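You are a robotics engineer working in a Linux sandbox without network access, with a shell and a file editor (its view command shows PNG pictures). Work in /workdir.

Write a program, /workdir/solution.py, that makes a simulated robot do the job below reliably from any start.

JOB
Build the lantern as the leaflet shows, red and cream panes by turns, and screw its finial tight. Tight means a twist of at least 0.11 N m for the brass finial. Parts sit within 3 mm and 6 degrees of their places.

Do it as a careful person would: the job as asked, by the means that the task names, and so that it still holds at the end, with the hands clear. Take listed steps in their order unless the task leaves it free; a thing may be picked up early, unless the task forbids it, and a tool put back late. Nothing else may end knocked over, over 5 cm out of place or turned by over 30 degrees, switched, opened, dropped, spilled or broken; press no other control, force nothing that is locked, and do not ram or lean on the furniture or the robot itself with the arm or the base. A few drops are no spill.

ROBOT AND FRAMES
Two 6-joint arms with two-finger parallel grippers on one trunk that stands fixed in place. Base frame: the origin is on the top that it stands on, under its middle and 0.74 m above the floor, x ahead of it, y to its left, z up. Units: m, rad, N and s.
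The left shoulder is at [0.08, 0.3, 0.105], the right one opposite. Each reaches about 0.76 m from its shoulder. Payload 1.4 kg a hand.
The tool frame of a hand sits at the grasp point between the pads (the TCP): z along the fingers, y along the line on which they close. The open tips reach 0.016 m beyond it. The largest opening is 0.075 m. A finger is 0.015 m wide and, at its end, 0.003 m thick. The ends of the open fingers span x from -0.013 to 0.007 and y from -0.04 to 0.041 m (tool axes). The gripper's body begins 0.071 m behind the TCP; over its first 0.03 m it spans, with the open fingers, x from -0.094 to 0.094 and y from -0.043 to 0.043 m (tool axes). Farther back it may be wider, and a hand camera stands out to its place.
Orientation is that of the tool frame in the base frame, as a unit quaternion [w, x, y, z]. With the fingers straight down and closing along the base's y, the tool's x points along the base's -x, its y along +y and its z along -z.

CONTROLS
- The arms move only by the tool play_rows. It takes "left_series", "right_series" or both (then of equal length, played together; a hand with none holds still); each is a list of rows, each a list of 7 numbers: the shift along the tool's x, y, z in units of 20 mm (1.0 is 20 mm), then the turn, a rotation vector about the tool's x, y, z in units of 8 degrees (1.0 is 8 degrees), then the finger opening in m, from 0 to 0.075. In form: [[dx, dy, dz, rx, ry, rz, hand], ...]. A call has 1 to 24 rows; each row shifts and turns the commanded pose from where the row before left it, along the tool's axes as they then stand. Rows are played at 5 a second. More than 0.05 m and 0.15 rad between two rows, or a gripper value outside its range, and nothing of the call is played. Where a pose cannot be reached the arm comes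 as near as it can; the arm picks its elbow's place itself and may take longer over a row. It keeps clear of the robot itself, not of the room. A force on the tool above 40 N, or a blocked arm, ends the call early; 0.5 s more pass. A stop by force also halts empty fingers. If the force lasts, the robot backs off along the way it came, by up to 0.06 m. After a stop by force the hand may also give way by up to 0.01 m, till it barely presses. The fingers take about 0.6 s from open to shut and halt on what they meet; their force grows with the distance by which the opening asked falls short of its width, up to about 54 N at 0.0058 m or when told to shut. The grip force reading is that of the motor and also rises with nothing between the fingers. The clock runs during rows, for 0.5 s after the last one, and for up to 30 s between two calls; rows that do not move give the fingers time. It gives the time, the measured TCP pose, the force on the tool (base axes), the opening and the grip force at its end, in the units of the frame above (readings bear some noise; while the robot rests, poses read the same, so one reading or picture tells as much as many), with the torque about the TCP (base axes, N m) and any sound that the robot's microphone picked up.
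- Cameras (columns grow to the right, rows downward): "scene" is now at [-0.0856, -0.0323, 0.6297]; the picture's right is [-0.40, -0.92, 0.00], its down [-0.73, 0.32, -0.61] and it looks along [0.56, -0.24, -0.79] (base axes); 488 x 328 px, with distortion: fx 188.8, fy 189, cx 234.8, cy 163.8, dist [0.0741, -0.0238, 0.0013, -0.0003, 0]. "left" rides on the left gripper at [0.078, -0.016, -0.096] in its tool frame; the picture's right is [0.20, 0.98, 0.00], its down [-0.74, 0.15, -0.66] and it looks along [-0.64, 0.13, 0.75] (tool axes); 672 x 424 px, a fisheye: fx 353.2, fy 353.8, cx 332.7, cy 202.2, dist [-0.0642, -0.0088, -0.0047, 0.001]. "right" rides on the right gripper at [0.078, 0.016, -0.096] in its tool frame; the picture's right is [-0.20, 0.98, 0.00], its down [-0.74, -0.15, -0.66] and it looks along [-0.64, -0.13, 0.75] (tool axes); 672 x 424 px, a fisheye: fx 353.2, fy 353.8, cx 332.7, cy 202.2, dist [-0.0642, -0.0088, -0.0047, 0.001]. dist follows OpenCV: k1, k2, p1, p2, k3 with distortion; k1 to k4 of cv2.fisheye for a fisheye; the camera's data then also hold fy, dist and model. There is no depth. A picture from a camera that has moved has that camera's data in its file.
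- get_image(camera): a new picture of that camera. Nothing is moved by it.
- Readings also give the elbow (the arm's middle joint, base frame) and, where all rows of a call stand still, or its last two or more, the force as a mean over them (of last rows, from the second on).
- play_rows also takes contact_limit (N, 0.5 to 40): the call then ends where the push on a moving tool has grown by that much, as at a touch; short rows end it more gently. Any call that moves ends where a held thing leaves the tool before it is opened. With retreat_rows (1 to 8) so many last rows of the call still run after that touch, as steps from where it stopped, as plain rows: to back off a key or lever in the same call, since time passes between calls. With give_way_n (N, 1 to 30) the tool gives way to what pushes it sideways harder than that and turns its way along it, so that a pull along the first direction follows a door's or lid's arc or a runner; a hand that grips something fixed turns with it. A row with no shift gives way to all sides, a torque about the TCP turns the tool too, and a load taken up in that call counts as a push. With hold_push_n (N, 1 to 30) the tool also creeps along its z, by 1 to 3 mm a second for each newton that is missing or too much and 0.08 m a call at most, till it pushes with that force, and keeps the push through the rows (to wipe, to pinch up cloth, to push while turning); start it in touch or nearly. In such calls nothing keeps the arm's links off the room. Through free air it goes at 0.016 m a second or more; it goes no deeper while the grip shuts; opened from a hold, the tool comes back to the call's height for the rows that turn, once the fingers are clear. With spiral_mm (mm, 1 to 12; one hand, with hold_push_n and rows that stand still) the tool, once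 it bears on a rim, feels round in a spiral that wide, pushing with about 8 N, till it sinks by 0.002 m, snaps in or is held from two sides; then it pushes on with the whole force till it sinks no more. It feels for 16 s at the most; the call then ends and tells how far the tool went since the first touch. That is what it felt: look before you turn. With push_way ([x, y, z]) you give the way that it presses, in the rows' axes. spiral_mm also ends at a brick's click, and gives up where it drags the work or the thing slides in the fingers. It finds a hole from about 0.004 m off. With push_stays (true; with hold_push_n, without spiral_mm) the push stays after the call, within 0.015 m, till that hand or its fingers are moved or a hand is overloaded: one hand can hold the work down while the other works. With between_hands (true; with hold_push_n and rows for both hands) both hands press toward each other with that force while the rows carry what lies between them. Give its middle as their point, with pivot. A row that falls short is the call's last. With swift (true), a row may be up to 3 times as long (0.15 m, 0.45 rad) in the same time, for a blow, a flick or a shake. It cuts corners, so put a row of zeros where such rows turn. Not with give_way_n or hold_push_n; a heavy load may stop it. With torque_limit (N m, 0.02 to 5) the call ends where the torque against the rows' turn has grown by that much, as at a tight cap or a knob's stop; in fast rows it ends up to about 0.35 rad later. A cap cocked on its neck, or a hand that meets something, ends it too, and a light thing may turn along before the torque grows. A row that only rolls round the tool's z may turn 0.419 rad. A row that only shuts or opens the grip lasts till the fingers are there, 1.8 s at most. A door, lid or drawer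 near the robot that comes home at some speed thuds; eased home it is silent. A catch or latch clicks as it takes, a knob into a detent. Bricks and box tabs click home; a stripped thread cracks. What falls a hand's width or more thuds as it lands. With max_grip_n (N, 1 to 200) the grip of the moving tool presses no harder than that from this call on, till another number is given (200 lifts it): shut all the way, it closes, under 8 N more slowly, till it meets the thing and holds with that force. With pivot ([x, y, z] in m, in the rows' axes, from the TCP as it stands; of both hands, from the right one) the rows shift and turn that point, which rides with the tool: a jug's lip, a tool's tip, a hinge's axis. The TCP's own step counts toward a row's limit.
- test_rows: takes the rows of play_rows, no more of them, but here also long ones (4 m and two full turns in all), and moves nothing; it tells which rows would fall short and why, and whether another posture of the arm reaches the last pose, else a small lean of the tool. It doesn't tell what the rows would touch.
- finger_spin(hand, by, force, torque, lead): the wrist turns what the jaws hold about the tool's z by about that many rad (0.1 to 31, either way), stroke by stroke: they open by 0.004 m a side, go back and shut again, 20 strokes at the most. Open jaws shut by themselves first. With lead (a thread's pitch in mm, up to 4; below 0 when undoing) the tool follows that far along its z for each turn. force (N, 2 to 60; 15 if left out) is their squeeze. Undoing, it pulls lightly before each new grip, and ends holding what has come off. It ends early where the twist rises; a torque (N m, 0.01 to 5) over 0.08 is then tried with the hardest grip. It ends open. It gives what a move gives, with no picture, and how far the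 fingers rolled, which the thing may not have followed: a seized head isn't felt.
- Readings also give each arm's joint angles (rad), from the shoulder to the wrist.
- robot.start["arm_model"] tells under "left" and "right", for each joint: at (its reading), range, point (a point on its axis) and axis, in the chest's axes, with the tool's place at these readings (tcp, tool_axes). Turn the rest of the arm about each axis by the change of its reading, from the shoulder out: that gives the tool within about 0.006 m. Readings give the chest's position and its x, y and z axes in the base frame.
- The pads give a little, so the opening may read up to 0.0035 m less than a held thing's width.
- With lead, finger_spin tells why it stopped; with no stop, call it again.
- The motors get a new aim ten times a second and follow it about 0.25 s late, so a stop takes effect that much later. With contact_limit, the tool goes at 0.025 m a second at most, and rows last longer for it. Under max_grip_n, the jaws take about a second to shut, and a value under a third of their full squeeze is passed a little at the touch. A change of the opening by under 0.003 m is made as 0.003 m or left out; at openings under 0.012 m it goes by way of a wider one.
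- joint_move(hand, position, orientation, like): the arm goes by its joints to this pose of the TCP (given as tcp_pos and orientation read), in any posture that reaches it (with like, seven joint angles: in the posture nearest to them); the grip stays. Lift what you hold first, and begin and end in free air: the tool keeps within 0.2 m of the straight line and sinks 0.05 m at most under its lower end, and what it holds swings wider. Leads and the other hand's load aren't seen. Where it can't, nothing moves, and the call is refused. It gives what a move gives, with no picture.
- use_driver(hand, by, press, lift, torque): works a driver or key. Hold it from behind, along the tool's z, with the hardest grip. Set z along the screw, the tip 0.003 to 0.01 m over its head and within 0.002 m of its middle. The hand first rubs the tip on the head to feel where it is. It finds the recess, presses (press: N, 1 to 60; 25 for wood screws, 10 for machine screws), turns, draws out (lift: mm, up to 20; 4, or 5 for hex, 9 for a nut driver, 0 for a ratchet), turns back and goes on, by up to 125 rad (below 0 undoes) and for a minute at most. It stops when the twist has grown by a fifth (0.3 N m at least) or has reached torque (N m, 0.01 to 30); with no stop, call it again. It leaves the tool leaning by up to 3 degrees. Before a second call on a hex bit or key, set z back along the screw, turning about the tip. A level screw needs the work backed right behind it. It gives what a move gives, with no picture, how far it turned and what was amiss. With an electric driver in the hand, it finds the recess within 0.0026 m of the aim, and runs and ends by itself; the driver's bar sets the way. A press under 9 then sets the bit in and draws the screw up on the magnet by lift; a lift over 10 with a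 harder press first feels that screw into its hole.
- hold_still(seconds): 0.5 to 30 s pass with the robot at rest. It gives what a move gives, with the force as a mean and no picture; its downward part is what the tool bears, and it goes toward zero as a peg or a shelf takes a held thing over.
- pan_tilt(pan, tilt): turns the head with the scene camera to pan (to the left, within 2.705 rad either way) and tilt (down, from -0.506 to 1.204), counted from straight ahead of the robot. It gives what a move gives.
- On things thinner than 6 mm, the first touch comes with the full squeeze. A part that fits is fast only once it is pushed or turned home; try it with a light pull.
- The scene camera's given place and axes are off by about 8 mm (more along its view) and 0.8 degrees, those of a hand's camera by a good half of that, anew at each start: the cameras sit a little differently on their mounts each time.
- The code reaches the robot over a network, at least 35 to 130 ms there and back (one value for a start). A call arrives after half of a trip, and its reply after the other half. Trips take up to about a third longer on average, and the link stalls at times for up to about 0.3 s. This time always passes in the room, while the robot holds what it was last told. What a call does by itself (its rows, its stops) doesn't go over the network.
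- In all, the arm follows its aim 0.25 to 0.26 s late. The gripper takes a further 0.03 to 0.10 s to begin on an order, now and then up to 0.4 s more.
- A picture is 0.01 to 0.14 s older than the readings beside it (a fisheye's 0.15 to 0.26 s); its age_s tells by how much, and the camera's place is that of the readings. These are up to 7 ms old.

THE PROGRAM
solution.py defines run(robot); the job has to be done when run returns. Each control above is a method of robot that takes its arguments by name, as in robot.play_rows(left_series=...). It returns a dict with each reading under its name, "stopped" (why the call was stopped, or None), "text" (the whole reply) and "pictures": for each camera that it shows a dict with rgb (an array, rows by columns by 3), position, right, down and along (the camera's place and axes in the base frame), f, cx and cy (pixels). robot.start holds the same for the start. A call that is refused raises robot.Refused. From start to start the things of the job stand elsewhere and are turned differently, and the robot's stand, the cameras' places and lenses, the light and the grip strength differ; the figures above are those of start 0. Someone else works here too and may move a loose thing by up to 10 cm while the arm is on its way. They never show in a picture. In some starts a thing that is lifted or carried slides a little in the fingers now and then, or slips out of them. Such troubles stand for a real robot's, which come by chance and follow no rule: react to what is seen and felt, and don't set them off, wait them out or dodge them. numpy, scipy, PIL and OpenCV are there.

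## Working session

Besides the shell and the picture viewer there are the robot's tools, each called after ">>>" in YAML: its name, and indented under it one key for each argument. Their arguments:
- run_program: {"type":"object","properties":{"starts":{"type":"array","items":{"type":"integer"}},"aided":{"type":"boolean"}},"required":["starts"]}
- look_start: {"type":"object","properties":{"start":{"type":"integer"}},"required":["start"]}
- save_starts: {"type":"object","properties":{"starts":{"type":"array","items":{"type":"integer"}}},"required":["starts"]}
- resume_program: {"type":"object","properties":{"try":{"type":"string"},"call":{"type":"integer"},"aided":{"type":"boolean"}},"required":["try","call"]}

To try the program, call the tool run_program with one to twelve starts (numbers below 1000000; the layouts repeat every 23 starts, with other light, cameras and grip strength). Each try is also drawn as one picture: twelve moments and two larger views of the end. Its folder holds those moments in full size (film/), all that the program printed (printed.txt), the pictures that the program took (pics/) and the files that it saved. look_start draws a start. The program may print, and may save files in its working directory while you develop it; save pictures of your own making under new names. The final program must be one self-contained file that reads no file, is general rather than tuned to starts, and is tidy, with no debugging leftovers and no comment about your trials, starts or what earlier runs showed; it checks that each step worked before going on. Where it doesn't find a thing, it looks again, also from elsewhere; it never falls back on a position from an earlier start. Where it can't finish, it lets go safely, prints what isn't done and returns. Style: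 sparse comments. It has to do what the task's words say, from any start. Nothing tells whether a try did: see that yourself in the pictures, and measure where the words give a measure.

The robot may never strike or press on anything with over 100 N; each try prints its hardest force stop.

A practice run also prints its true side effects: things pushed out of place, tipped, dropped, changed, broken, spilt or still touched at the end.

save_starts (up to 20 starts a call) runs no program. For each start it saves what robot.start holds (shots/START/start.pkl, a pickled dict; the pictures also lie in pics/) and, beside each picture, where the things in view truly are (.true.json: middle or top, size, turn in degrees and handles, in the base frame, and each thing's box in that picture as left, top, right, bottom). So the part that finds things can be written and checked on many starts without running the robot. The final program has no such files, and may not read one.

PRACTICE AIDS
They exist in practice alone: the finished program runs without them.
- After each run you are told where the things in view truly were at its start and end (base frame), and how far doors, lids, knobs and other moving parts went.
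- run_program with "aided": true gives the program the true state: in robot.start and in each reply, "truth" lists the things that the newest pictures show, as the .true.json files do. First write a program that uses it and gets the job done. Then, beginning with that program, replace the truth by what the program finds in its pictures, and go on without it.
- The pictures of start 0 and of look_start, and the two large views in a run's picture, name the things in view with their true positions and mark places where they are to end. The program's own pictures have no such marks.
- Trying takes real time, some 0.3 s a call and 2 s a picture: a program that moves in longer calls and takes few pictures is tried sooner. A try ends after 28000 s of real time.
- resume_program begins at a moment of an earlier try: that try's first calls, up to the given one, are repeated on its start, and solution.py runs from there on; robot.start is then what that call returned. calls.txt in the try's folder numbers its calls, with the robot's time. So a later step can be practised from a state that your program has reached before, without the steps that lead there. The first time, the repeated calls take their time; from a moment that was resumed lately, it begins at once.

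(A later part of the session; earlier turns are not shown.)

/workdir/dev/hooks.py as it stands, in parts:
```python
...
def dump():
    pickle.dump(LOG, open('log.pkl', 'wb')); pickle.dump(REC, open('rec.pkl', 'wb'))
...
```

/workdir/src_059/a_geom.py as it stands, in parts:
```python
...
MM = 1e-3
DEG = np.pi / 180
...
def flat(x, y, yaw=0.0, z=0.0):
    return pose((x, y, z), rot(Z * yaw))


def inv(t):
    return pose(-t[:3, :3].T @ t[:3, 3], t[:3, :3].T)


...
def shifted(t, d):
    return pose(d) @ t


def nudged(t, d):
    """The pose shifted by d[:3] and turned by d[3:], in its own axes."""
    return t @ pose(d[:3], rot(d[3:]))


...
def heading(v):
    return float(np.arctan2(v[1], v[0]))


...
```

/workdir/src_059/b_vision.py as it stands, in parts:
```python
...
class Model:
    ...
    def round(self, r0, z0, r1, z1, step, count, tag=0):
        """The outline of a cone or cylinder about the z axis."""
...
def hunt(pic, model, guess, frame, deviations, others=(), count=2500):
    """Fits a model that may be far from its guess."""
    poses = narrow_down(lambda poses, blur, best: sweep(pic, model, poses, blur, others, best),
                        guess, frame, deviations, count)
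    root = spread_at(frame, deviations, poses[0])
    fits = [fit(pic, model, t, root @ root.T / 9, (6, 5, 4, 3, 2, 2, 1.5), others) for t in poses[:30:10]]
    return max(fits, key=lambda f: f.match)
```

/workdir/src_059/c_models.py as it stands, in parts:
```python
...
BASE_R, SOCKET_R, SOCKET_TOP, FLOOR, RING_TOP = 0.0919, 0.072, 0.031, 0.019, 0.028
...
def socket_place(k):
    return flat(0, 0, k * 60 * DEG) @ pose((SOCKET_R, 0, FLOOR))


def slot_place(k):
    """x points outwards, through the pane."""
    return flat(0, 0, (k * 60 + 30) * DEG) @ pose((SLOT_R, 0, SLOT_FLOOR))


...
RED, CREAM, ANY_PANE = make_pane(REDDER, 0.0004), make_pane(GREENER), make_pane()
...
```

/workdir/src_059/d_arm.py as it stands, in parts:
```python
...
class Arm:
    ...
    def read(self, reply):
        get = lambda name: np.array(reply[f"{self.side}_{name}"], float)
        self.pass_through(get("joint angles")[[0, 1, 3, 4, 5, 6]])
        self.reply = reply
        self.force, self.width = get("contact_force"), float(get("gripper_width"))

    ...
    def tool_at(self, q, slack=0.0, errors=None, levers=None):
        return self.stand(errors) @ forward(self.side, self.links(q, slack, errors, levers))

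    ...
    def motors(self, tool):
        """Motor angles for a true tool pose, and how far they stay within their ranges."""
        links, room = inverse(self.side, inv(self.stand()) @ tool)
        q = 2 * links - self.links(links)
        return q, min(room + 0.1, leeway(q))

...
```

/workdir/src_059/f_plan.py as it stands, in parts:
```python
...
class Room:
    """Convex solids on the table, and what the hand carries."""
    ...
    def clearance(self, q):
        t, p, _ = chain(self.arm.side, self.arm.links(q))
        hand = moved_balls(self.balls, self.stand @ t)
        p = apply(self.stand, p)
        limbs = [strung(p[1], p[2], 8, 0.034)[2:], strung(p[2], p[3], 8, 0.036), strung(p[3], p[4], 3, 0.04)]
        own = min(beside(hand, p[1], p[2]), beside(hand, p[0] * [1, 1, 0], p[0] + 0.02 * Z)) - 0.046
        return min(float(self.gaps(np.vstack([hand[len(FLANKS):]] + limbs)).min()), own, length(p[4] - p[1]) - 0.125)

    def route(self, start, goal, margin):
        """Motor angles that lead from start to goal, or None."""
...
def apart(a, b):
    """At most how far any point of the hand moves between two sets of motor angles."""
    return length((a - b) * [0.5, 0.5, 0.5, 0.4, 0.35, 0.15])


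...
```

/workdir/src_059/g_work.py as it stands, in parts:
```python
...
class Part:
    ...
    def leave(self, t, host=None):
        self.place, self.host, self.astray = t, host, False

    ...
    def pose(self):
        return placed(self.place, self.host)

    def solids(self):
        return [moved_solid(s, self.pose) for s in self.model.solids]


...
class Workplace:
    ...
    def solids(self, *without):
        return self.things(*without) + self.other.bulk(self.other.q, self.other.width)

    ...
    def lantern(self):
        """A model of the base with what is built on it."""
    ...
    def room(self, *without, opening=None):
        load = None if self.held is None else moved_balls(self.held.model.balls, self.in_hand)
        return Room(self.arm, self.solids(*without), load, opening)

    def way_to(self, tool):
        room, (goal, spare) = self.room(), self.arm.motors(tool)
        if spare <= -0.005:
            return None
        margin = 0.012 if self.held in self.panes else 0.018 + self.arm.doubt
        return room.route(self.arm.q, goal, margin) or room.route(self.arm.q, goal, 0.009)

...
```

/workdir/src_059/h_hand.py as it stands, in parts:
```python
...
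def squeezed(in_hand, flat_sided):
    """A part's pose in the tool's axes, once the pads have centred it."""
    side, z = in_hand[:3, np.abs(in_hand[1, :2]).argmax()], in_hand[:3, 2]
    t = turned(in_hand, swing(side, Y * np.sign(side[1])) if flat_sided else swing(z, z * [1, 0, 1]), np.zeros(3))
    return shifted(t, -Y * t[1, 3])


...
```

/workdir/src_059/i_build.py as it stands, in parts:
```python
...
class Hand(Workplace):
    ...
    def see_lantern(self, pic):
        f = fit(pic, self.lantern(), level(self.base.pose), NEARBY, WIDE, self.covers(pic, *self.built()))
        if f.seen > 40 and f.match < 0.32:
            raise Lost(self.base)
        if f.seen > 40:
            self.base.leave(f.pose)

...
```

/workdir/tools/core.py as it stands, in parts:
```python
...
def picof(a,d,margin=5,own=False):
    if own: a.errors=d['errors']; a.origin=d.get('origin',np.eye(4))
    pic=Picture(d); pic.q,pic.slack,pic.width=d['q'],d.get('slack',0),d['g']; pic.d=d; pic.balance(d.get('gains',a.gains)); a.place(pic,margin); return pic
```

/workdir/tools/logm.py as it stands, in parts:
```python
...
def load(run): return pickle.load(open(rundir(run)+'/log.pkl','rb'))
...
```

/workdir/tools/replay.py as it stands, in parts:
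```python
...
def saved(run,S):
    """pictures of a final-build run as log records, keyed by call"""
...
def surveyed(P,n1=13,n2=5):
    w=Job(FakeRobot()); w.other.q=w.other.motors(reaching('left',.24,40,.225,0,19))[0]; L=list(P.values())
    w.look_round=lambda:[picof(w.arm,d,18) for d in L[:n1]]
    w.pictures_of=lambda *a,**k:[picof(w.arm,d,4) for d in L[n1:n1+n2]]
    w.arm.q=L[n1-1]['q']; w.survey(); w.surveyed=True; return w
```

View /workdir/view/a.png

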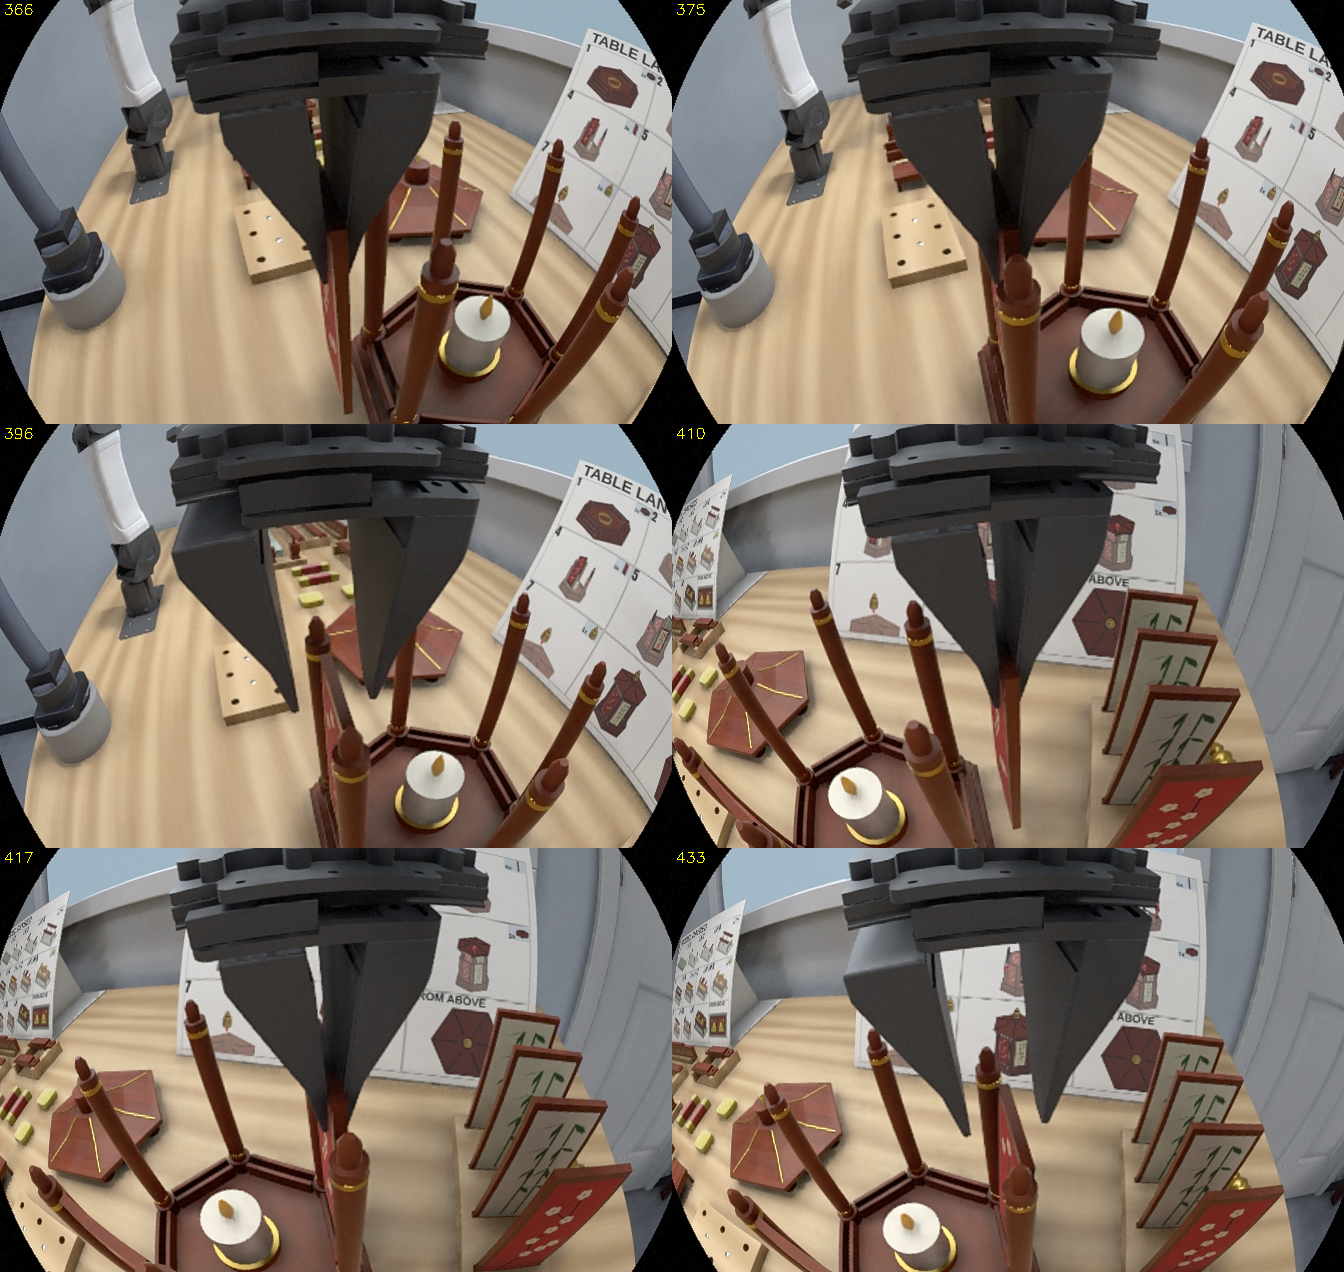

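View /workdir/view/b.png

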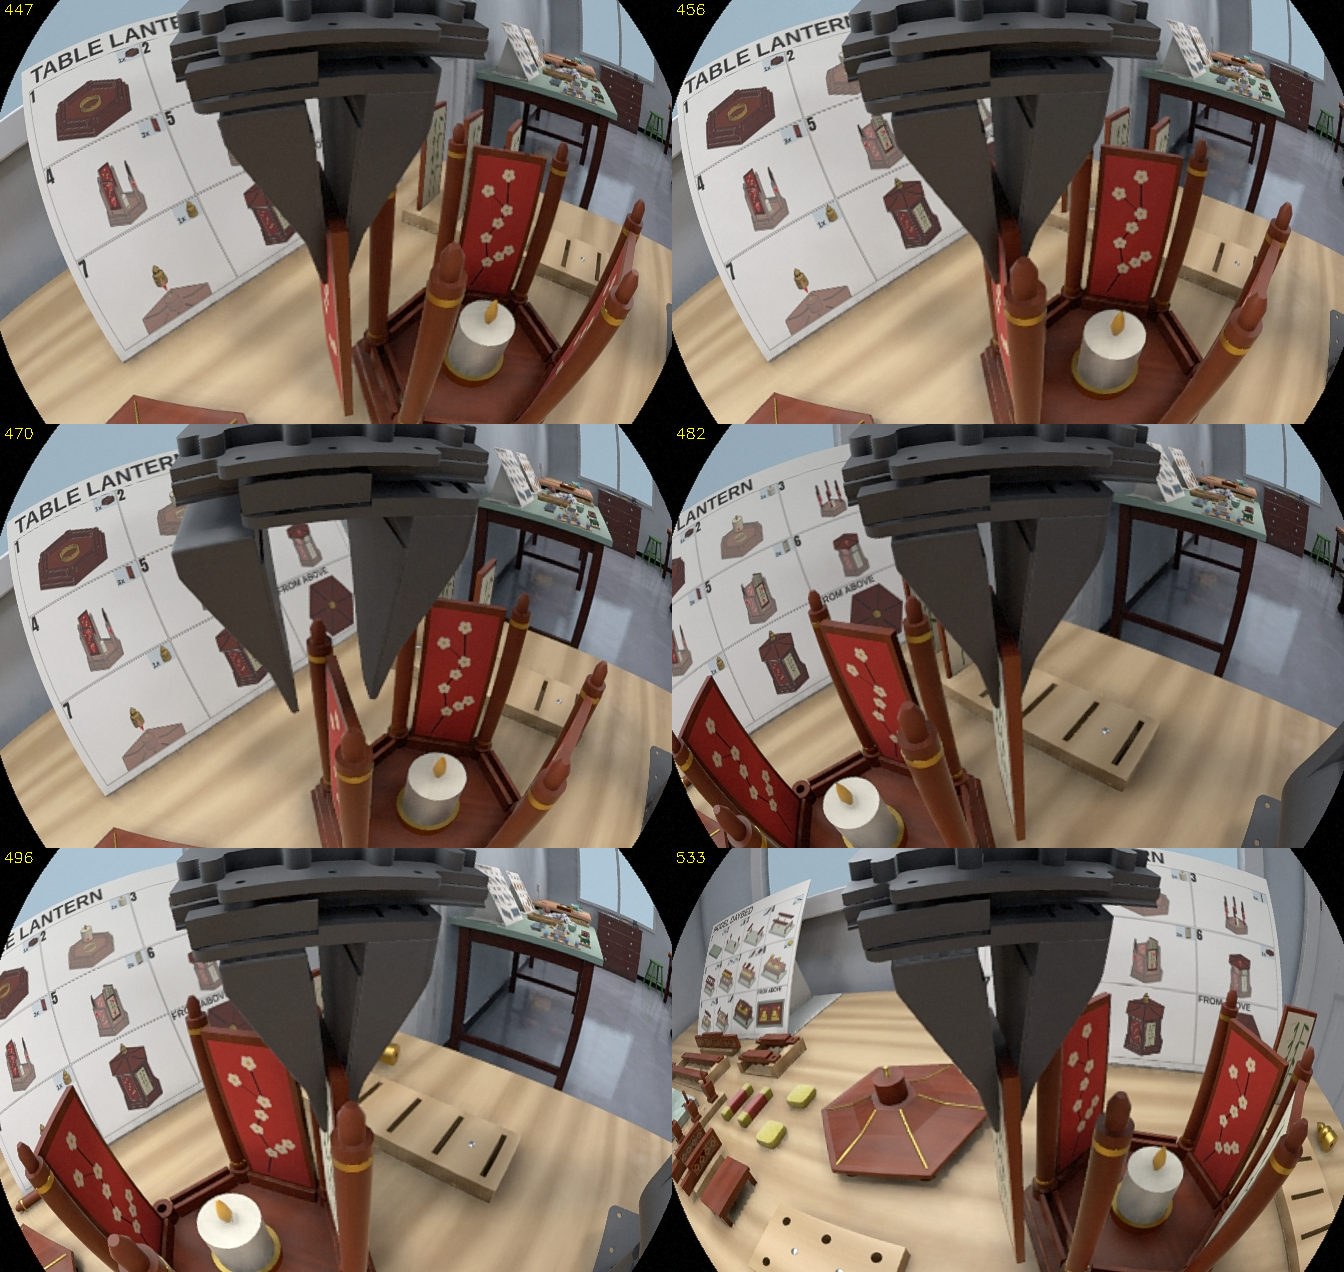

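```bash
cd /workdir; cat tools/st.py | head -60; cat > /tmp/t21.py <<'E'
import sys; sys.path.insert(0,'/workdir/tools')
from replay import *
np.set_printoptions(precision=3,suppress=True,linewidth=160)
P=saved(60,89); w=surveyed(P); pickle.dump(w.arm.errors,open('/tmp/err89.pkl','wb'))
print(w.arm.errors/DEG)
for k in (456,470,473,477,482,496):
    print(k,P[k]['q']/DEG, w.arm.tool_at(P[k]['q'])[:3,3])
E
python3 /tmp/t21.py
```

```text
from core import *
class FakeRobot:
    Refused=KeyError
    start={s+k:v for s in('left','right') for k,v in {'_joint angles':[0,.4,0,1.3,1.3,1.5,0],'_contact_force':[0]*3,'_torque':[0]*3,'_gripper_width':.075}.items()}
def state(fn):
    d=pickle.load(open(fn,'rb')); w=Job(FakeRobot()); w.__dict__.update(d.get('extra',{}))
    w.fixed,w.in_hand=d['fixed'],d['in_hand']
    w.other.q=w.other.motors(reaching('left',.24,40,.225,0,19))[0]
    for a,v in zip((w.other,w.arm),d['arms']): a.__dict__.update(v)
    w.parts=[Part(n,globals()[m],t) for n,m,t,h in d['parts']]
    for p,(n,m,t,h) in zip(w.parts,d['parts']): p.host=None if h is None else w.rack if h=='rack' else w.parts[h]
    if 'racks' in d: w.rack.place,w.post_rack.place=d['racks']
    one=lambda n:[p for p in w.parts if p.name==n]
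    w.base,w.roof,w.candle,w.finial=(one(n)[0] for n in('base','roof','candle','finial')); w.posts,w.panes=one('post'),one('pane')
    w.held=None if d['held'] is None else w.parts[d['held']]; return w
[ 0.     0.302  0.151  1.447  3.541 -0.231 -0.035  0.215 -0.153 -0.298 -0.814 -0.12  -0.02   0.25  -0.584  0.126  0.049  0.014  0.07   0.07   0.102  0.523
 -1.059  4.607  4.231]
456 [ 27.028  10.262  86.451  75.986 100.25   66.79 ] [ 0.349 -0.153  0.151]
470 [ 26.947  11.102  81.133  80.64  100.343  66.783] [ 0.349 -0.154  0.169]
473 [-15.317   7.592  88.966  78.782 101.762  75.897] [ 0.355 -0.385  0.152]
477 [-15.082   6.83   97.579  70.669 101.652  76.167] [ 0.356 -0.383  0.118]
482 [  8.439 -20.279 113.671  75.136  98.053  47.859] [ 0.247 -0.274  0.154]
496 [ 13.408 -14.021 110.42   73.162  98.525  52.248] [ 0.271 -0.251  0.149]
```

```bash
cd /workdir; cat > /tmp/t22.py <<'E'
import sys; sys.path.insert(0,'/workdir/tools')
from replay import *
import time
np.set_printoptions(precision=3,suppress=True,linewidth=160)
P=saved(60,89); w=surveyed(P)
w.base.leave(flat(.32,-.2,22*DEG)); w.candle.leave(pose(Z*FLOOR),w.base)
for k,p in enumerate(w.posts): p.leave(socket_place(k),w.base)
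reds=[p for p in w.panes if p.model is RED]; creams=[p for p in w.panes if p.model is CREAM]
for k in range(6): print(k,(w.base.pose@slot_place(k))[:3,3],(w.base.pose@socket_place(k))[:3,3])
for p,k in zip(reds,(0,2,4)): p.leave(slot_place(k),w.base)
pic=picof(w.arm,P[470],4); w.see_lantern(pic); print(w.base.pose[:3,3])
arm=w.arm
def show(q0,path,room):
    qs=[q0]+path
    for a,b in zip(qs,qs[1:]):
        for s in np.linspace(0,1,7):
            q=a+(b-a)*s; t=arm.tool_at(q); print('  ',t[:3,3],(q/DEG).round(0),'clear %.1f'%(room.clearance(q)/MM), '' if w.held is None else (t@w.in_hand)[:3,3])
        print()
arm.q=P[470]['q']; arm.opening=.032
t0=time.time(); path=w.way_to(arm.tool_at(P[473]['q'])); print(time.time()-t0); show(arm.q,path,w.room())
g=inv(creams[0].pose)@arm.tool_at(P[477]['q']); w.held=creams[0]; w.in_hand=squeezed(inv(g),True); arm.opening=0
arm.q=arm.motors(shifted(arm.tool_at(P[477]['q']),Z*.019))[0]
t0=time.time(); path=w.way_to(arm.tool_at(P[482]['q'])); print(time.time()-t0); show(arm.q,path,w.room())
pickle.dump(w.base.pose,open('/tmp/b89.pkl','wb'))
E
python3 /tmp/t22.py
```

```text
0 [ 0.358 -0.151  0.018] [ 0.387 -0.173  0.019]
1 [ 0.297 -0.142  0.018] [ 0.33  -0.129  0.019]
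2 [ 0.258 -0.191  0.018] [ 0.263 -0.156  0.019]
3 [ 0.282 -0.249  0.018] [ 0.253 -0.227  0.019]
4 [ 0.343 -0.258  0.018] [ 0.31  -0.271  0.019]
5 [ 0.382 -0.209  0.018] [ 0.377 -0.244  0.019]Traceback (most recent call last):
  File "/tmp/t22.py", line 11, in <module>
    pic=picof(w.arm,P[470],4); w.see_lantern(pic); print(w.base.pose[:3,3])
                               ~~~~~~~~~~~~~^^^^^
  File "/workdir/src/i_build.py", line 64, in see_lantern
    raise Lost(self.base)
core.Lost: the base is not where it was
```

```bash
cd /workdir; python3 - <<'E'
import re
s=open('/tmp/t22.py').read()
s=s.replace("pic=picof(w.arm,P[470],4); w.see_lantern(pic); print(w.base.pose[:3,3])",
"""for k in (470,482,496,520):
    pic=picof(w.arm,P[k],4); f=hunt(pic,w.lantern(),w.base.pose,w.base.pose,np.r_[8*MM,8*MM,2*MM,.5*DEG,.5*DEG,3*DEG]); print(k,f.match,f.pose[:3,3],heading(f.pose[:3,0])/DEG)
    if k==470: b=f.pose
w.base.leave(b)""")
open('/tmp/t22.py','w').write(s)
E
python3 /tmp/t22.py
```

```text
0 [ 0.358 -0.151  0.018] [ 0.387 -0.173  0.019]
1 [ 0.297 -0.142  0.018] [ 0.33  -0.129  0.019]
2 [ 0.258 -0.191  0.018] [ 0.263 -0.156  0.019]
3 [ 0.282 -0.249  0.018] [ 0.253 -0.227  0.019]
4 [ 0.343 -0.258  0.018] [ 0.31  -0.271  0.019]
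5 [ 0.382 -0.209  0.018] [ 0.377 -0.244  0.019]
470 0.7290209790209791 [ 0.314 -0.207 -0.001] 19.6876723122142
482 0.5757575757575758 [ 0.316 -0.208  0.001] 20.358305061835406
496 0.12430939226519337 [ 0.292 -0.2    0.001] 22.817964090578176
520 0.5524079320113314 [ 0.316 -0.208  0.   ] 20.269137267210635
0.26968884468078613
   [ 0.349 -0.154  0.169] [ 27.  11.  81.  81. 100.  67.] clear 12.9 
   [ 0.345 -0.149  0.198] [ 28.   7.  80.  81. 101.  70.] clear 19.9 
   [ 0.338 -0.145  0.227] [ 29.   3.  78.  81. 101.  72.] clear 42.1 
   [ 0.33  -0.144  0.257] [ 30.  -2.  77.  81. 101.  75.] clear 69.9 
   [ 0.318 -0.144  0.285] [ 31.  -6.  76.  82. 101.  78.] clear 97.5 
   [ 0.305 -0.146  0.314] [ 32. -10.  74.  82. 101.  81.] clear 123.1 
   [ 0.289 -0.15   0.341] [ 33. -15.  73.  82. 101.  83.] clear 121.9 

   [ 0.289 -0.15   0.341] [ 33. -15.  73.  82. 101.  83.] clear 121.9 
   [ 0.32  -0.18   0.314] [ 25. -12.  76.  81. 102.  82.] clear 122.7 
   [ 0.343 -0.216  0.287] [ 17.  -9.  78.  81. 102.  80.] clear 98.9 
   [ 0.359 -0.257  0.259] [  9.  -6.  81.  80. 102.  79.] clear 72.1 
   [ 0.366 -0.301  0.232] [  1.  -3.  84.  79. 102.  78.] clear 49.3 
   [ 0.364 -0.345  0.204] [ -8.  -0.  86.  78. 102.  76.] clear 48.5 
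   [ 0.353 -0.388  0.176] [-16.   3.  89.  78. 102.  75.] clear 22.6 

   [ 0.353 -0.388  0.176] [-16.   3.  89.  78. 102.  75.] clear 22.6 
   [ 0.354 -0.388  0.172] [-16.   4.  89.  78. 102.  75.] clear 18.8 
   [ 0.354 -0.387  0.168] [-16.   4.  89.  78. 102.  75.] clear 15.0 
   [ 0.354 -0.387  0.164] [-16.   5.  89.  78. 102.  75.] clear 11.8 
   [ 0.355 -0.386  0.16 ] [-16.   6.  89.  78. 102.  76.] clear 11.7 
   [ 0.355 -0.386  0.156] [-15.   7.  89.  79. 102.  76.] clear 11.7 
   [ 0.355 -0.385  0.152] [-15.   8.  89.  79. 102.  76.] clear 11.7 

2.3136508464813232
   [ 0.356 -0.383  0.137] [-15.   7.  93.  75. 102.  76.] clear 7.0 [ 0.355 -0.391  0.022]
   [ 0.355 -0.382  0.139] [-15.   7.  93.  75. 102.  76.] clear 8.5 [ 0.355 -0.39   0.024]
   [ 0.355 -0.381  0.14 ] [-15.   6.  93.  75. 102.  75.] clear 10.1 [ 0.355 -0.389  0.025]
   [ 0.354 -0.38   0.142] [-15.   6.  93.  75. 101.  75.] clear 11.6 [ 0.355 -0.388  0.027]
   [ 0.354 -0.379  0.143] [-15.   6.  93.  75. 101.  74.] clear 13.1 [ 0.355 -0.387  0.028]
   [ 0.353 -0.378  0.145] [-14.   5.  93.  75. 101.  73.] clear 14.6 [ 0.355 -0.386  0.03 ]
   [ 0.353 -0.377  0.146] [-14.   5.  93.  75. 101.  73.] clear 16.1 [ 0.355 -0.385  0.031]

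   [ 0.353 -0.377  0.146] [-14.   5.  93.  75. 101.  73.] clear 16.1 [ 0.355 -0.385  0.031]
   [ 0.351 -0.375  0.149] [-14.   4.  93.  75. 101.  72.] clear 18.6 [ 0.354 -0.384  0.034]
   [ 0.35  -0.374  0.151] [-14.   4.  93.  75. 101.  71.] clear 21.0 [ 0.353 -0.382  0.036]
   [ 0.349 -0.372  0.154] [-14.   3.  93.  75. 101.  71.] clear 23.5 [ 0.352 -0.38   0.038]
   [ 0.347 -0.37   0.156] [-13.   3.  94.  75. 101.  70.] clear 25.9 [ 0.352 -0.378  0.041]
   [ 0.346 -0.368  0.158] [-13.   2.  94.  76. 100.  69.] clear 28.3 [ 0.351 -0.376  0.043]
   [ 0.344 -0.367  0.161] [-13.   2.  94.  76. 100.  69.] clear 30.6 [ 0.35  -0.374  0.046]

   [ 0.344 -0.367  0.161] [-13.   2.  94.  76. 100.  69.] clear 30.6 [ 0.35  -0.374  0.046]
   [ 0.34  -0.364  0.162] [-13.   1.  94.  76. 100.  67.] clear 31.4 [ 0.346 -0.372  0.046]
   [ 0.336 -0.362  0.162] [-12.  -0.  95.  76. 101.  66.] clear 32.0 [ 0.341 -0.37   0.047]
   [ 0.332 -0.359  0.163] [-12.  -1.  96.  76. 101.  65.] clear 32.7 [ 0.337 -0.368  0.048]
   [ 0.328 -0.357  0.164] [-11.  -2.  97.  76. 101.  64.] clear 33.3 [ 0.332 -0.366  0.049]
   [ 0.324 -0.354  0.164] [-11.  -3.  97.  76. 101.  63.] clear 33.8 [ 0.328 -0.364  0.049]
   [ 0.319 -0.352  0.165] [-10.  -4.  98.  76. 101.  62.] clear 34.3 [ 0.324 -0.362  0.05 ]

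   [ 0.319 -0.352  0.165] [-10.  -4.  98.  76. 101.  62.] clear 34.3 [ 0.324 -0.362  0.05 ]
   [ 0.315 -0.35   0.165] [-10.  -4.  99.  76. 101.  61.] clear 32.8 [ 0.318 -0.361  0.05 ]
   [ 0.31  -0.349  0.164] [ -9.  -5. 100.  77. 102.  60.] clear 32.8 [ 0.312 -0.36   0.049]
   [ 0.305 -0.347  0.164] [ -9.  -6. 100.  77. 102.  60.] clear 32.5 [ 0.307 -0.359  0.049]
   [ 0.3   -0.346  0.164] [ -8.  -7. 101.  77. 102.  59.] clear 30.2 [ 0.301 -0.358  0.049]
   [ 0.295 -0.344  0.163] [ -8.  -8. 102.  77. 103.  58.] clear 29.8 [ 0.295 -0.357  0.048]
   [ 0.29  -0.343  0.163] [ -7.  -8. 103.  78. 103.  57.] clear 31.4 [ 0.29  -0.356  0.048]

   [ 0.29  -0.343  0.163] [ -7.  -8. 103.  78. 103.  57.] clear 31.4 [ 0.29  -0.356  0.048]
   [ 0.288 -0.34   0.162] [ -7.  -9. 103.  78. 103.  57.] clear 30.2 [ 0.288 -0.353  0.047]
   [ 0.286 -0.337  0.161] [ -6.  -9. 104.  77. 103.  57.] clear 29.0 [ 0.286 -0.351  0.047]
   [ 0.284 -0.334  0.16 ] [ -5. -10. 105.  77. 103.  57.] clear 27.8 [ 0.284 -0.348  0.046]
   [ 0.281 -0.332  0.16 ] [ -5. -11. 105.  77. 103.  56.] clear 26.7 [ 0.282 -0.345  0.045]
   [ 0.279 -0.329  0.159] [ -4. -11. 106.  77. 103.  56.] clear 27.6 [ 0.28  -0.343  0.044]
   [ 0.277 -0.326  0.158] [ -3. -12. 107.  77. 103.  56.] clear 27.7 [ 0.278 -0.34   0.043]

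   [ 0.277 -0.326  0.158] [ -3. -12. 107.  77. 103.  56.] clear 27.7 [ 0.278 -0.34   0.043]
   [ 0.273 -0.32   0.158] [ -2. -13. 107.  77. 102.  55.] clear 25.3 [ 0.273 -0.334  0.043]
   [ 0.268 -0.315  0.158] [ -1. -14. 108.  77. 102.  54.] clear 25.3 [ 0.269 -0.327  0.043]
   [ 0.264 -0.309  0.158] [  0. -15. 109.  77. 102.  53.] clear 27.0 [ 0.265 -0.321  0.043]
   [ 0.259 -0.304  0.158] [  2. -16. 109.  78. 101.  52.] clear 27.5 [ 0.26  -0.315  0.043]
   [ 0.255 -0.299  0.157] [  3. -16. 110.  78. 101.  51.] clear 27.5 [ 0.256 -0.309  0.042]
   [ 0.25  -0.294  0.157] [  4. -17. 111.  78. 100.  50.] clear 28.1 [ 0.251 -0.304  0.042]

   [ 0.25  -0.294  0.157] [  4. -17. 111.  78. 100.  50.] clear 28.1 [ 0.251 -0.304  0.042]
   [ 0.249 -0.291  0.157] [  5. -18. 111.  78. 100.  50.] clear 25.2 [ 0.251 -0.3    0.041]
   [ 0.249 -0.287  0.156] [  6. -18. 112.  77. 100.  49.] clear 22.2 [ 0.252 -0.296  0.041]
   [ 0.249 -0.284  0.155] [  6. -19. 112.  77.  99.  49.] clear 20.8 [ 0.252 -0.292  0.04 ]
   [ 0.248 -0.281  0.155] [  7. -19. 113.  76.  99.  49.] clear 20.5 [ 0.253 -0.288  0.039]
   [ 0.247 -0.278  0.154] [  8. -20. 113.  76.  98.  48.] clear 17.7 [ 0.253 -0.284  0.039]
   [ 0.247 -0.275  0.154] [  8. -20. 114.  75.  98.  48.] clear 16.3 [ 0.253 -0.28   0.038]
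```

```bash
cd /workdir; cp solution.py /tmp/final_060.py; cp -r src src_060; cat > solution.py <<'E'
def run(robot):
    print(robot.start["text"])
    print(robot.hold_still(seconds=1.0)["text"])
    robot.get_image(camera="scene")
E
```

```text
(no output)
```

>>> resume_program:
  try: "060_start89"
  call: 427
  aided: true

```text
start 89: the program ran to its end; ended at 633 s after 2 calls; force stops 0; side effects: none; picture: runs/062_start89/film.png
truly, at the start (base frame, m): lantern base middle [0.383, -0.218, 0.016], turned 20.0 degrees; electric candle middle [0.189, -0.24, 0.033], turned 39.0 degrees; lantern post middle [0.207, 0.069, 0.075], turned -90.0 degrees; red silk pane middle [0.227, -0.382, 0.069], turned -90.0 degrees; lantern post middle [0.207, 0.023, 0.075], turned -90.0 degrees; cream silk pane middle [0.362, -0.382, 0.069], turned -90.0 degrees; lantern post middle [0.207, -0.023, 0.075], turned -90.0 degrees; red silk pane middle [0.272, -0.382, 0.069], turned -90.0 degrees; lantern post middle [0.253, 0.069, 0.075], turned -90.0 degrees; cream silk pane middle [0.407, -0.382, 0.069], turned -90.0 degrees; lantern post middle [0.253, 0.023, 0.075], turned -90.0 degrees; red silk pane middle [0.317, -0.382, 0.069], turned -90.0 degrees; lantern post middle [0.253, -0.023, 0.075], turned -90.0 degrees; cream silk pane middle [0.452, -0.382, 0.069], turned -90.0 degrees; lantern roof middle [0.403, 0.019, 0.034], turned -80.0 degrees; model leg middle [0.367, 0.348, 0.033], turned -90.0 degrees
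truly, at the end (base frame, m): lantern base middle [0.32, -0.2, 0.016], turned 22.0 degrees; electric candle middle [0.32, -0.2, 0.051], turned 73.0 degrees; lantern post middle [0.31, -0.271, 0.092], turned -148.0 degrees; red silk pane middle [0.185, -0.18, 0.012], turned 79.0 degrees; lantern post middle [0.376, -0.245, 0.092], turned -165.0 degrees; cream silk pane middle [0.362, -0.382, 0.069], turned -90.0 degrees; lantern post middle [0.527, -0.069, 0.007], turned -4.0 degrees; red silk pane middle [0.341, -0.255, 0.084], turned 22.0 degrees; lantern post middle [0.252, -0.226, 0.092], turned -113.0 degrees; cream silk pane middle [0.407, -0.382, 0.069], turned -90.0 degrees; lantern post middle [0.263, -0.155, 0.092], turned -125.0 degrees; red silk pane middle [0.361, -0.148, 0.084], turned -38.0 degrees; lantern post middle [0.331, -0.129, 0.092], turned -124.0 degrees; cream silk pane middle [0.452, -0.382, 0.069], turned -90.0 degrees; lantern roof middle [0.403, 0.019, 0.034], turned -80.0 degrees; brass finial middle [0.402, -0.465, 0.012], turned -80.0 degrees
time_s: 631.6
left_tcp_pos: [0.2357, 0.4513, 0.2234]
left_orientation: [0.149, -0.348, 0.923, 0.059]
left_contact_force: [-0.8, 0.3, -0.2]
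left_mean force: [0.13, -0.21, -0.02]
left_torque: [-0.01, 0.01, -0.01]
left_gripper_width: 0.075
left_grip_force: 0.1
left_joint angles: [-0.707, -0.202, 0.0, 1.599, 1.424, 1.581, 0.014]
left_elbow: [0.0351, 0.2781, 0.3641]
right_tcp_pos: [0.3657, -0.3749, 0.1522]
right_orientation: [0.087, 0.713, 0.692, -0.068]
right_contact_force: [0.2, -1.0, 2.0]
right_mean force: [0.08, 0.0, 1.09]
right_torque: [0.08, 0.03, 0.04]
right_gripper_width: 0.0322
right_grip_force: 0.0
right_joint angles: [-0.265, 0.133, 0.0, 1.555, 1.372, 1.777, 1.326]
right_elbow: [0.113, -0.3141, 0.3671]
right joints allow a turn about the tool's z of: [0.698, -3.665]
chest position: [0.0, -0.0, 0.105]
chest axes: [[1.0, 0.0, 0.0], [0.0, 1.0, 0.0], [0.0, 0.0, 1.0]]
head pan, tilt: [-0.208, 0.873]
heard: thud, thud
time_s: 633.1
left_tcp_pos: [0.2357, 0.4513, 0.2234]
left_orientation: [0.149, -0.348, 0.923, 0.059]
left_contact_force: [0.0, 0.0, 0.5]
left_mean force: [-0.18, 0.01, -0.04]
left_torque: [0.04, -0.01, -0.02]
left_gripper_width: 0.075
left_grip_force: 0.2
left_joint angles: [-0.707, -0.202, 0.0, 1.599, 1.424, 1.581, 0.014]
left_elbow: [0.0351, 0.2781, 0.3641]
right_tcp_pos: [0.3657, -0.3749, 0.152]
right_orientation: [0.087, 0.714, 0.692, -0.069]
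right_contact_force: [-0.1, 0.4, 1.8]
right_mean force: [0.56, -0.22, 1.44]
right_torque: [0.03, 0.03, 0.05]
right_gripper_width: 0.0322
right_grip_force: 0.1
right_joint angles: [-0.265, 0.133, 0.0, 1.555, 1.372, 1.777, 1.328]
right_elbow: [0.113, -0.3141, 0.3671]
chest position: [0.0, -0.0, 0.105]
chest axes: [[1.0, 0.0, 0.0], [0.0, 1.0, 0.0], [0.0, 0.0, 1.0]]
head pan, tilt: [-0.208, 0.873]
```

```bash
cd /workdir; cp /tmp/final_060.py solution.py; cat > /tmp/t23.py <<'E'
import sys; sys.path.insert(0,'/workdir/tools')
from replay import *
import time
np.set_printoptions(precision=3,suppress=True,linewidth=160)
P=saved(60,89); w=surveyed(P)
B=pickle.load(open('/tmp/b89.pkl','rb'))
w.base.leave(B); w.candle.leave(pose(Z*FLOOR),w.base)
for k,p in enumerate(w.posts): p.leave(socket_place(k),w.base)
reds=[p for p in w.panes if p.model is RED]; creams=[p for p in w.panes if p.model is CREAM]
for p,k in zip(reds,(0,2,4)): p.leave(slot_place(k),w.base)
arm=w.arm; arm.q=P[470]['q']; arm.opening=.032
rng=np.random.default_rng(1)
post=Room(arm,w.posts[0].solids()); pane=Room(arm,reds[1].solids())
seen={}
for n in range(60):
    w.base.leave(nudged(B,rng.normal(size=6)*np.r_[[1.5*MM]*3,[.3*DEG]*3]))
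    path=w.way_to(nudged(arm.tool_at(P[473]['q']),rng.normal(size=6)*np.r_[[1.5*MM]*3,[.3*DEG]*3]))
    qs=[arm.q]+path
    pts=[a+(b-a)*s for a,b in zip(qs,qs[1:]) for s in np.linspace(0,1,25)]
    key=tuple(tuple((arm.tool_at(q)[:3,3]/.02).round().astype(int)) for q in path)
    if key not in seen:
        seen[key]=0; print(n,[np.r_[arm.tool_at(q)[:3,3],q[5]/DEG].round(3).tolist() for q in path],'post %.0f pane %.0f'%(min(map(post.clearance,pts))/MM,min(map(pane.clearance,pts))/MM))
    seen[key]+=1
print(list(seen.values()))
E
python3 /tmp/t23.py
```

```text
0 [[0.355, -0.192, 0.246, 66.968], [0.354, -0.389, 0.176, 74.8], [0.356, -0.386, 0.152, 75.955]] post 21 pane 54
2 [[0.371, -0.262, 0.235, 67.664], [0.354, -0.382, 0.152, 76.757]] post 9 pane 54
3 [[0.372, -0.263, 0.235, 67.062], [0.361, -0.374, 0.17, 73.568], [0.354, -0.385, 0.152, 75.68]] post 9 pane 54
4 [[0.353, -0.191, 0.246, 67.058], [0.361, -0.373, 0.168, 73.938], [0.354, -0.384, 0.151, 76.081]] post 21 pane 54
6 [[0.283, -0.269, 0.345, 73.359], [0.346, -0.354, 0.194, 73.122], [0.355, -0.386, 0.151, 75.694]] post 21 pane 54
8 [[0.355, -0.192, 0.246, 66.816], [0.349, -0.353, 0.179, 71.441], [0.356, -0.386, 0.151, 75.552]] post 21 pane 54
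12 [[0.289, -0.15, 0.341, 83.365], [0.352, -0.387, 0.178, 75.422], [0.354, -0.383, 0.154, 76.583]] post 23 pane 54
14 [[0.355, -0.192, 0.247, 66.85], [0.354, -0.39, 0.178, 74.531], [0.356, -0.387, 0.154, 75.701]] post 21 pane 54
15 [[0.33, -0.147, 0.289, 73.593], [0.353, -0.389, 0.179, 75.1], [0.355, -0.386, 0.155, 76.255]] post 23 pane 54
16 [[0.372, -0.263, 0.234, 67.438], [0.361, -0.374, 0.167, 74.183], [0.354, -0.385, 0.149, 76.34]] post 9 pane 54
17 [[0.354, -0.191, 0.247, 66.863], [0.343, -0.389, 0.188, 73.136], [0.354, -0.384, 0.152, 75.618]] post 21 pane 54
25 [[0.354, -0.191, 0.246, 67.333], [0.337, -0.399, 0.2, 67.958], [0.355, -0.383, 0.151, 76.831]] post 21 pane 54
27 [[0.277, -0.273, 0.321, 69.316], [0.346, -0.352, 0.194, 73.279], [0.355, -0.384, 0.151, 75.906]] post 20 pane 54
28 [[0.354, -0.192, 0.247, 66.744], [0.343, -0.391, 0.188, 72.834], [0.354, -0.387, 0.153, 75.33]] post 21 pane 54
29 [[0.289, -0.15, 0.341, 83.32], [0.346, -0.353, 0.193, 73.102], [0.355, -0.384, 0.151, 75.693]] post 23 pane 54
35 [[0.372, -0.262, 0.235, 67.121], [0.361, -0.373, 0.169, 73.671], [0.354, -0.384, 0.151, 75.789]] post 9 pane 54
39 [[0.309, -0.169, 0.299, 100.49], [0.354, -0.388, 0.176, 74.598], [0.356, -0.385, 0.152, 75.752]] post 23 pane 54
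42 [[0.373, -0.265, 0.234, 66.841], [0.359, -0.398, 0.174, 71.9], [0.352, -0.402, 0.153, 74.422], [0.354, -0.388, 0.15, 75.296]] post 9 pane 54
43 [[0.338, -0.151, 0.243, 68.489], [0.351, -0.355, 0.178, 71.549], [0.357, -0.388, 0.15, 75.711]] post 23 pane 54
51 [[0.277, -0.274, 0.32, 69.412], [0.347, -0.353, 0.192, 73.313], [0.356, -0.385, 0.15, 75.93]] post 20 pane 54
55 [[0.269, -0.278, 0.296, 65.766], [0.355, -0.383, 0.15, 76.756]] post 20 pane 54
[23, 2, 1, 9, 1, 2, 1, 5, 2, 1, 2, 1, 1, 1, 1, 2, 1, 1, 1, 1, 1]
```

View /workdir/runs/062_start89/film.png

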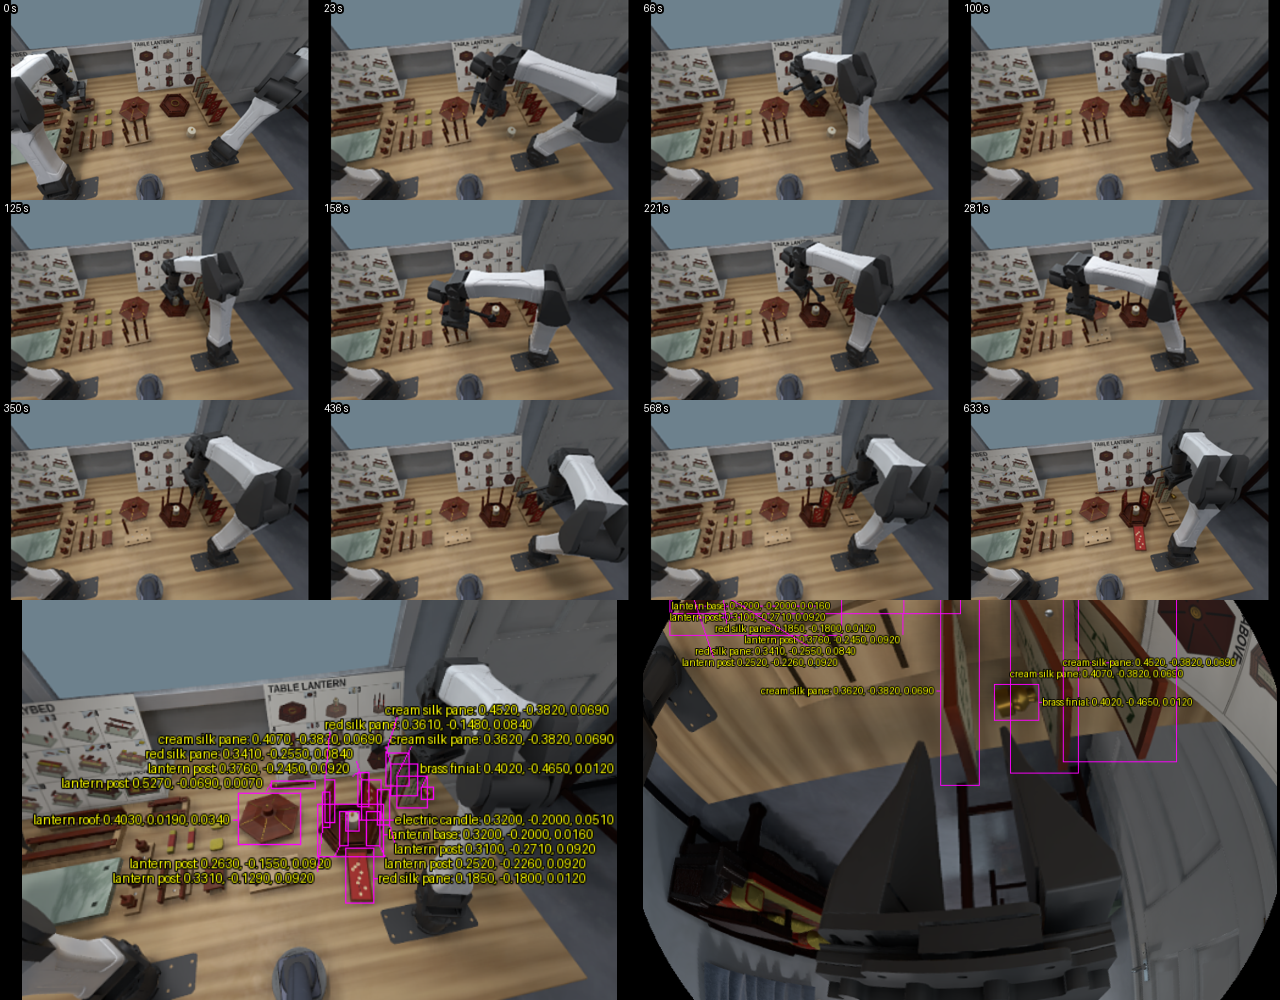

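```bash
cd /workdir; cat > /tmp/t24.py <<'E'
exec(open('/tmp/t23.py').read().split("seen={}")[0])
for n in range(4):
    w.base.leave(nudged(B,rng.normal(size=6)*np.r_[[1.5*MM]*3,[.3*DEG]*3]))
    goal=nudged(arm.tool_at(P[473]['q']),rng.normal(size=6)*np.r_[[1.5*MM]*3,[.3*DEG]*3])
    path=w.way_to(goal)
    if n<2: continue
    room=w.room(); print('first',room.route(arm.q,arm.motors(goal)[0],.018) is not None, arm.doubt)
    a,b=arm.q,path[0]
    for s in np.linspace(0,.6,19):
        q=a+(b-a)*s; print('%.2f'%s,arm.tool_at(q)[:3,3],'all %.1f post %.1f apart %.0f'%(room.clearance(q)/MM,post.clearance(q)/MM,apart(q,a)/MM))
    print((b-a)/DEG)
E
python3 /tmp/t24.py
```

```text
first False 0.0
0.00 [ 0.349 -0.154  0.169] all 8.3 post 22.6 apart 0
0.03 [ 0.35  -0.157  0.172] all 9.7 post 20.3 apart 6
0.07 [ 0.352 -0.161  0.174] all 11.2 post 18.1 apart 13
0.10 [ 0.353 -0.164  0.176] all 12.7 post 16.2 apart 19
0.13 [ 0.355 -0.168  0.178] all 12.7 post 14.2 apart 26
0.17 [ 0.356 -0.171  0.18 ] all 14.3 post 12.4 apart 32
0.20 [ 0.357 -0.175  0.183] all 12.5 post 10.2 apart 39
0.23 [ 0.359 -0.178  0.185] all 11.2 post 10.6 apart 45
0.27 [ 0.36  -0.182  0.187] all 11.1 post 9.2 apart 52
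0.30 [ 0.361 -0.185  0.189] all 11.8 post 11.5 apart 58
0.33 [ 0.362 -0.189  0.191] all 13.5 post 12.7 apart 65
0.37 [ 0.363 -0.192  0.194] all 13.0 post 12.7 apart 71
0.40 [ 0.364 -0.196  0.196] all 15.3 post 15.0 apart 78
0.43 [ 0.365 -0.199  0.198] all 17.6 post 17.3 apart 84
0.47 [ 0.366 -0.203  0.2  ] all 19.9 post 19.6 apart 91
0.50 [ 0.366 -0.207  0.202] all 22.2 post 21.9 apart 97
0.53 [ 0.367 -0.21   0.204] all 24.5 post 24.2 apart 104
0.57 [ 0.368 -0.214  0.207] all 26.8 post 26.9 apart 110
0.60 [ 0.368 -0.218  0.209] all 28.8 post 30.2 apart 117
[-19.382 -10.799  -1.746  -0.877   0.545   0.881]
first False 0.0
0.00 [ 0.349 -0.154  0.169] all 10.1 post 22.6 apart 0
0.03 [ 0.35  -0.157  0.172] all 11.6 post 20.3 apart 7
0.07 [ 0.352 -0.161  0.174] all 13.0 post 18.1 apart 13
0.10 [ 0.353 -0.164  0.176] all 12.1 post 16.2 apart 20
0.13 [ 0.355 -0.168  0.178] all 10.9 post 14.3 apart 26
0.17 [ 0.356 -0.171  0.18 ] all 13.2 post 12.1 apart 33
0.20 [ 0.358 -0.175  0.183] all 11.9 post 9.8 apart 39
0.23 [ 0.359 -0.178  0.185] all 10.2 post 10.2 apart 46
0.27 [ 0.36  -0.182  0.187] all 10.1 post 9.2 apart 53
0.30 [ 0.361 -0.186  0.189] all 10.9 post 11.6 apart 59
0.33 [ 0.362 -0.189  0.191] all 13.2 post 12.2 apart 66
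0.37 [ 0.363 -0.193  0.194] all 12.1 post 12.8 apart 72
0.40 [ 0.364 -0.196  0.196] all 14.4 post 15.1 apart 79
0.43 [ 0.365 -0.2    0.198] all 16.7 post 17.4 apart 86
0.47 [ 0.366 -0.204  0.2  ] all 19.1 post 19.7 apart 92
0.50 [ 0.367 -0.207  0.202] all 21.4 post 22.1 apart 99
0.53 [ 0.368 -0.211  0.205] all 23.7 post 24.4 apart 105
0.57 [ 0.368 -0.215  0.207] all 26.0 post 27.0 apart 112
0.60 [ 0.369 -0.219  0.209] all 28.2 post 31.1 apart 118
[-19.688 -10.989  -1.537  -1.33    0.522   0.279]
```

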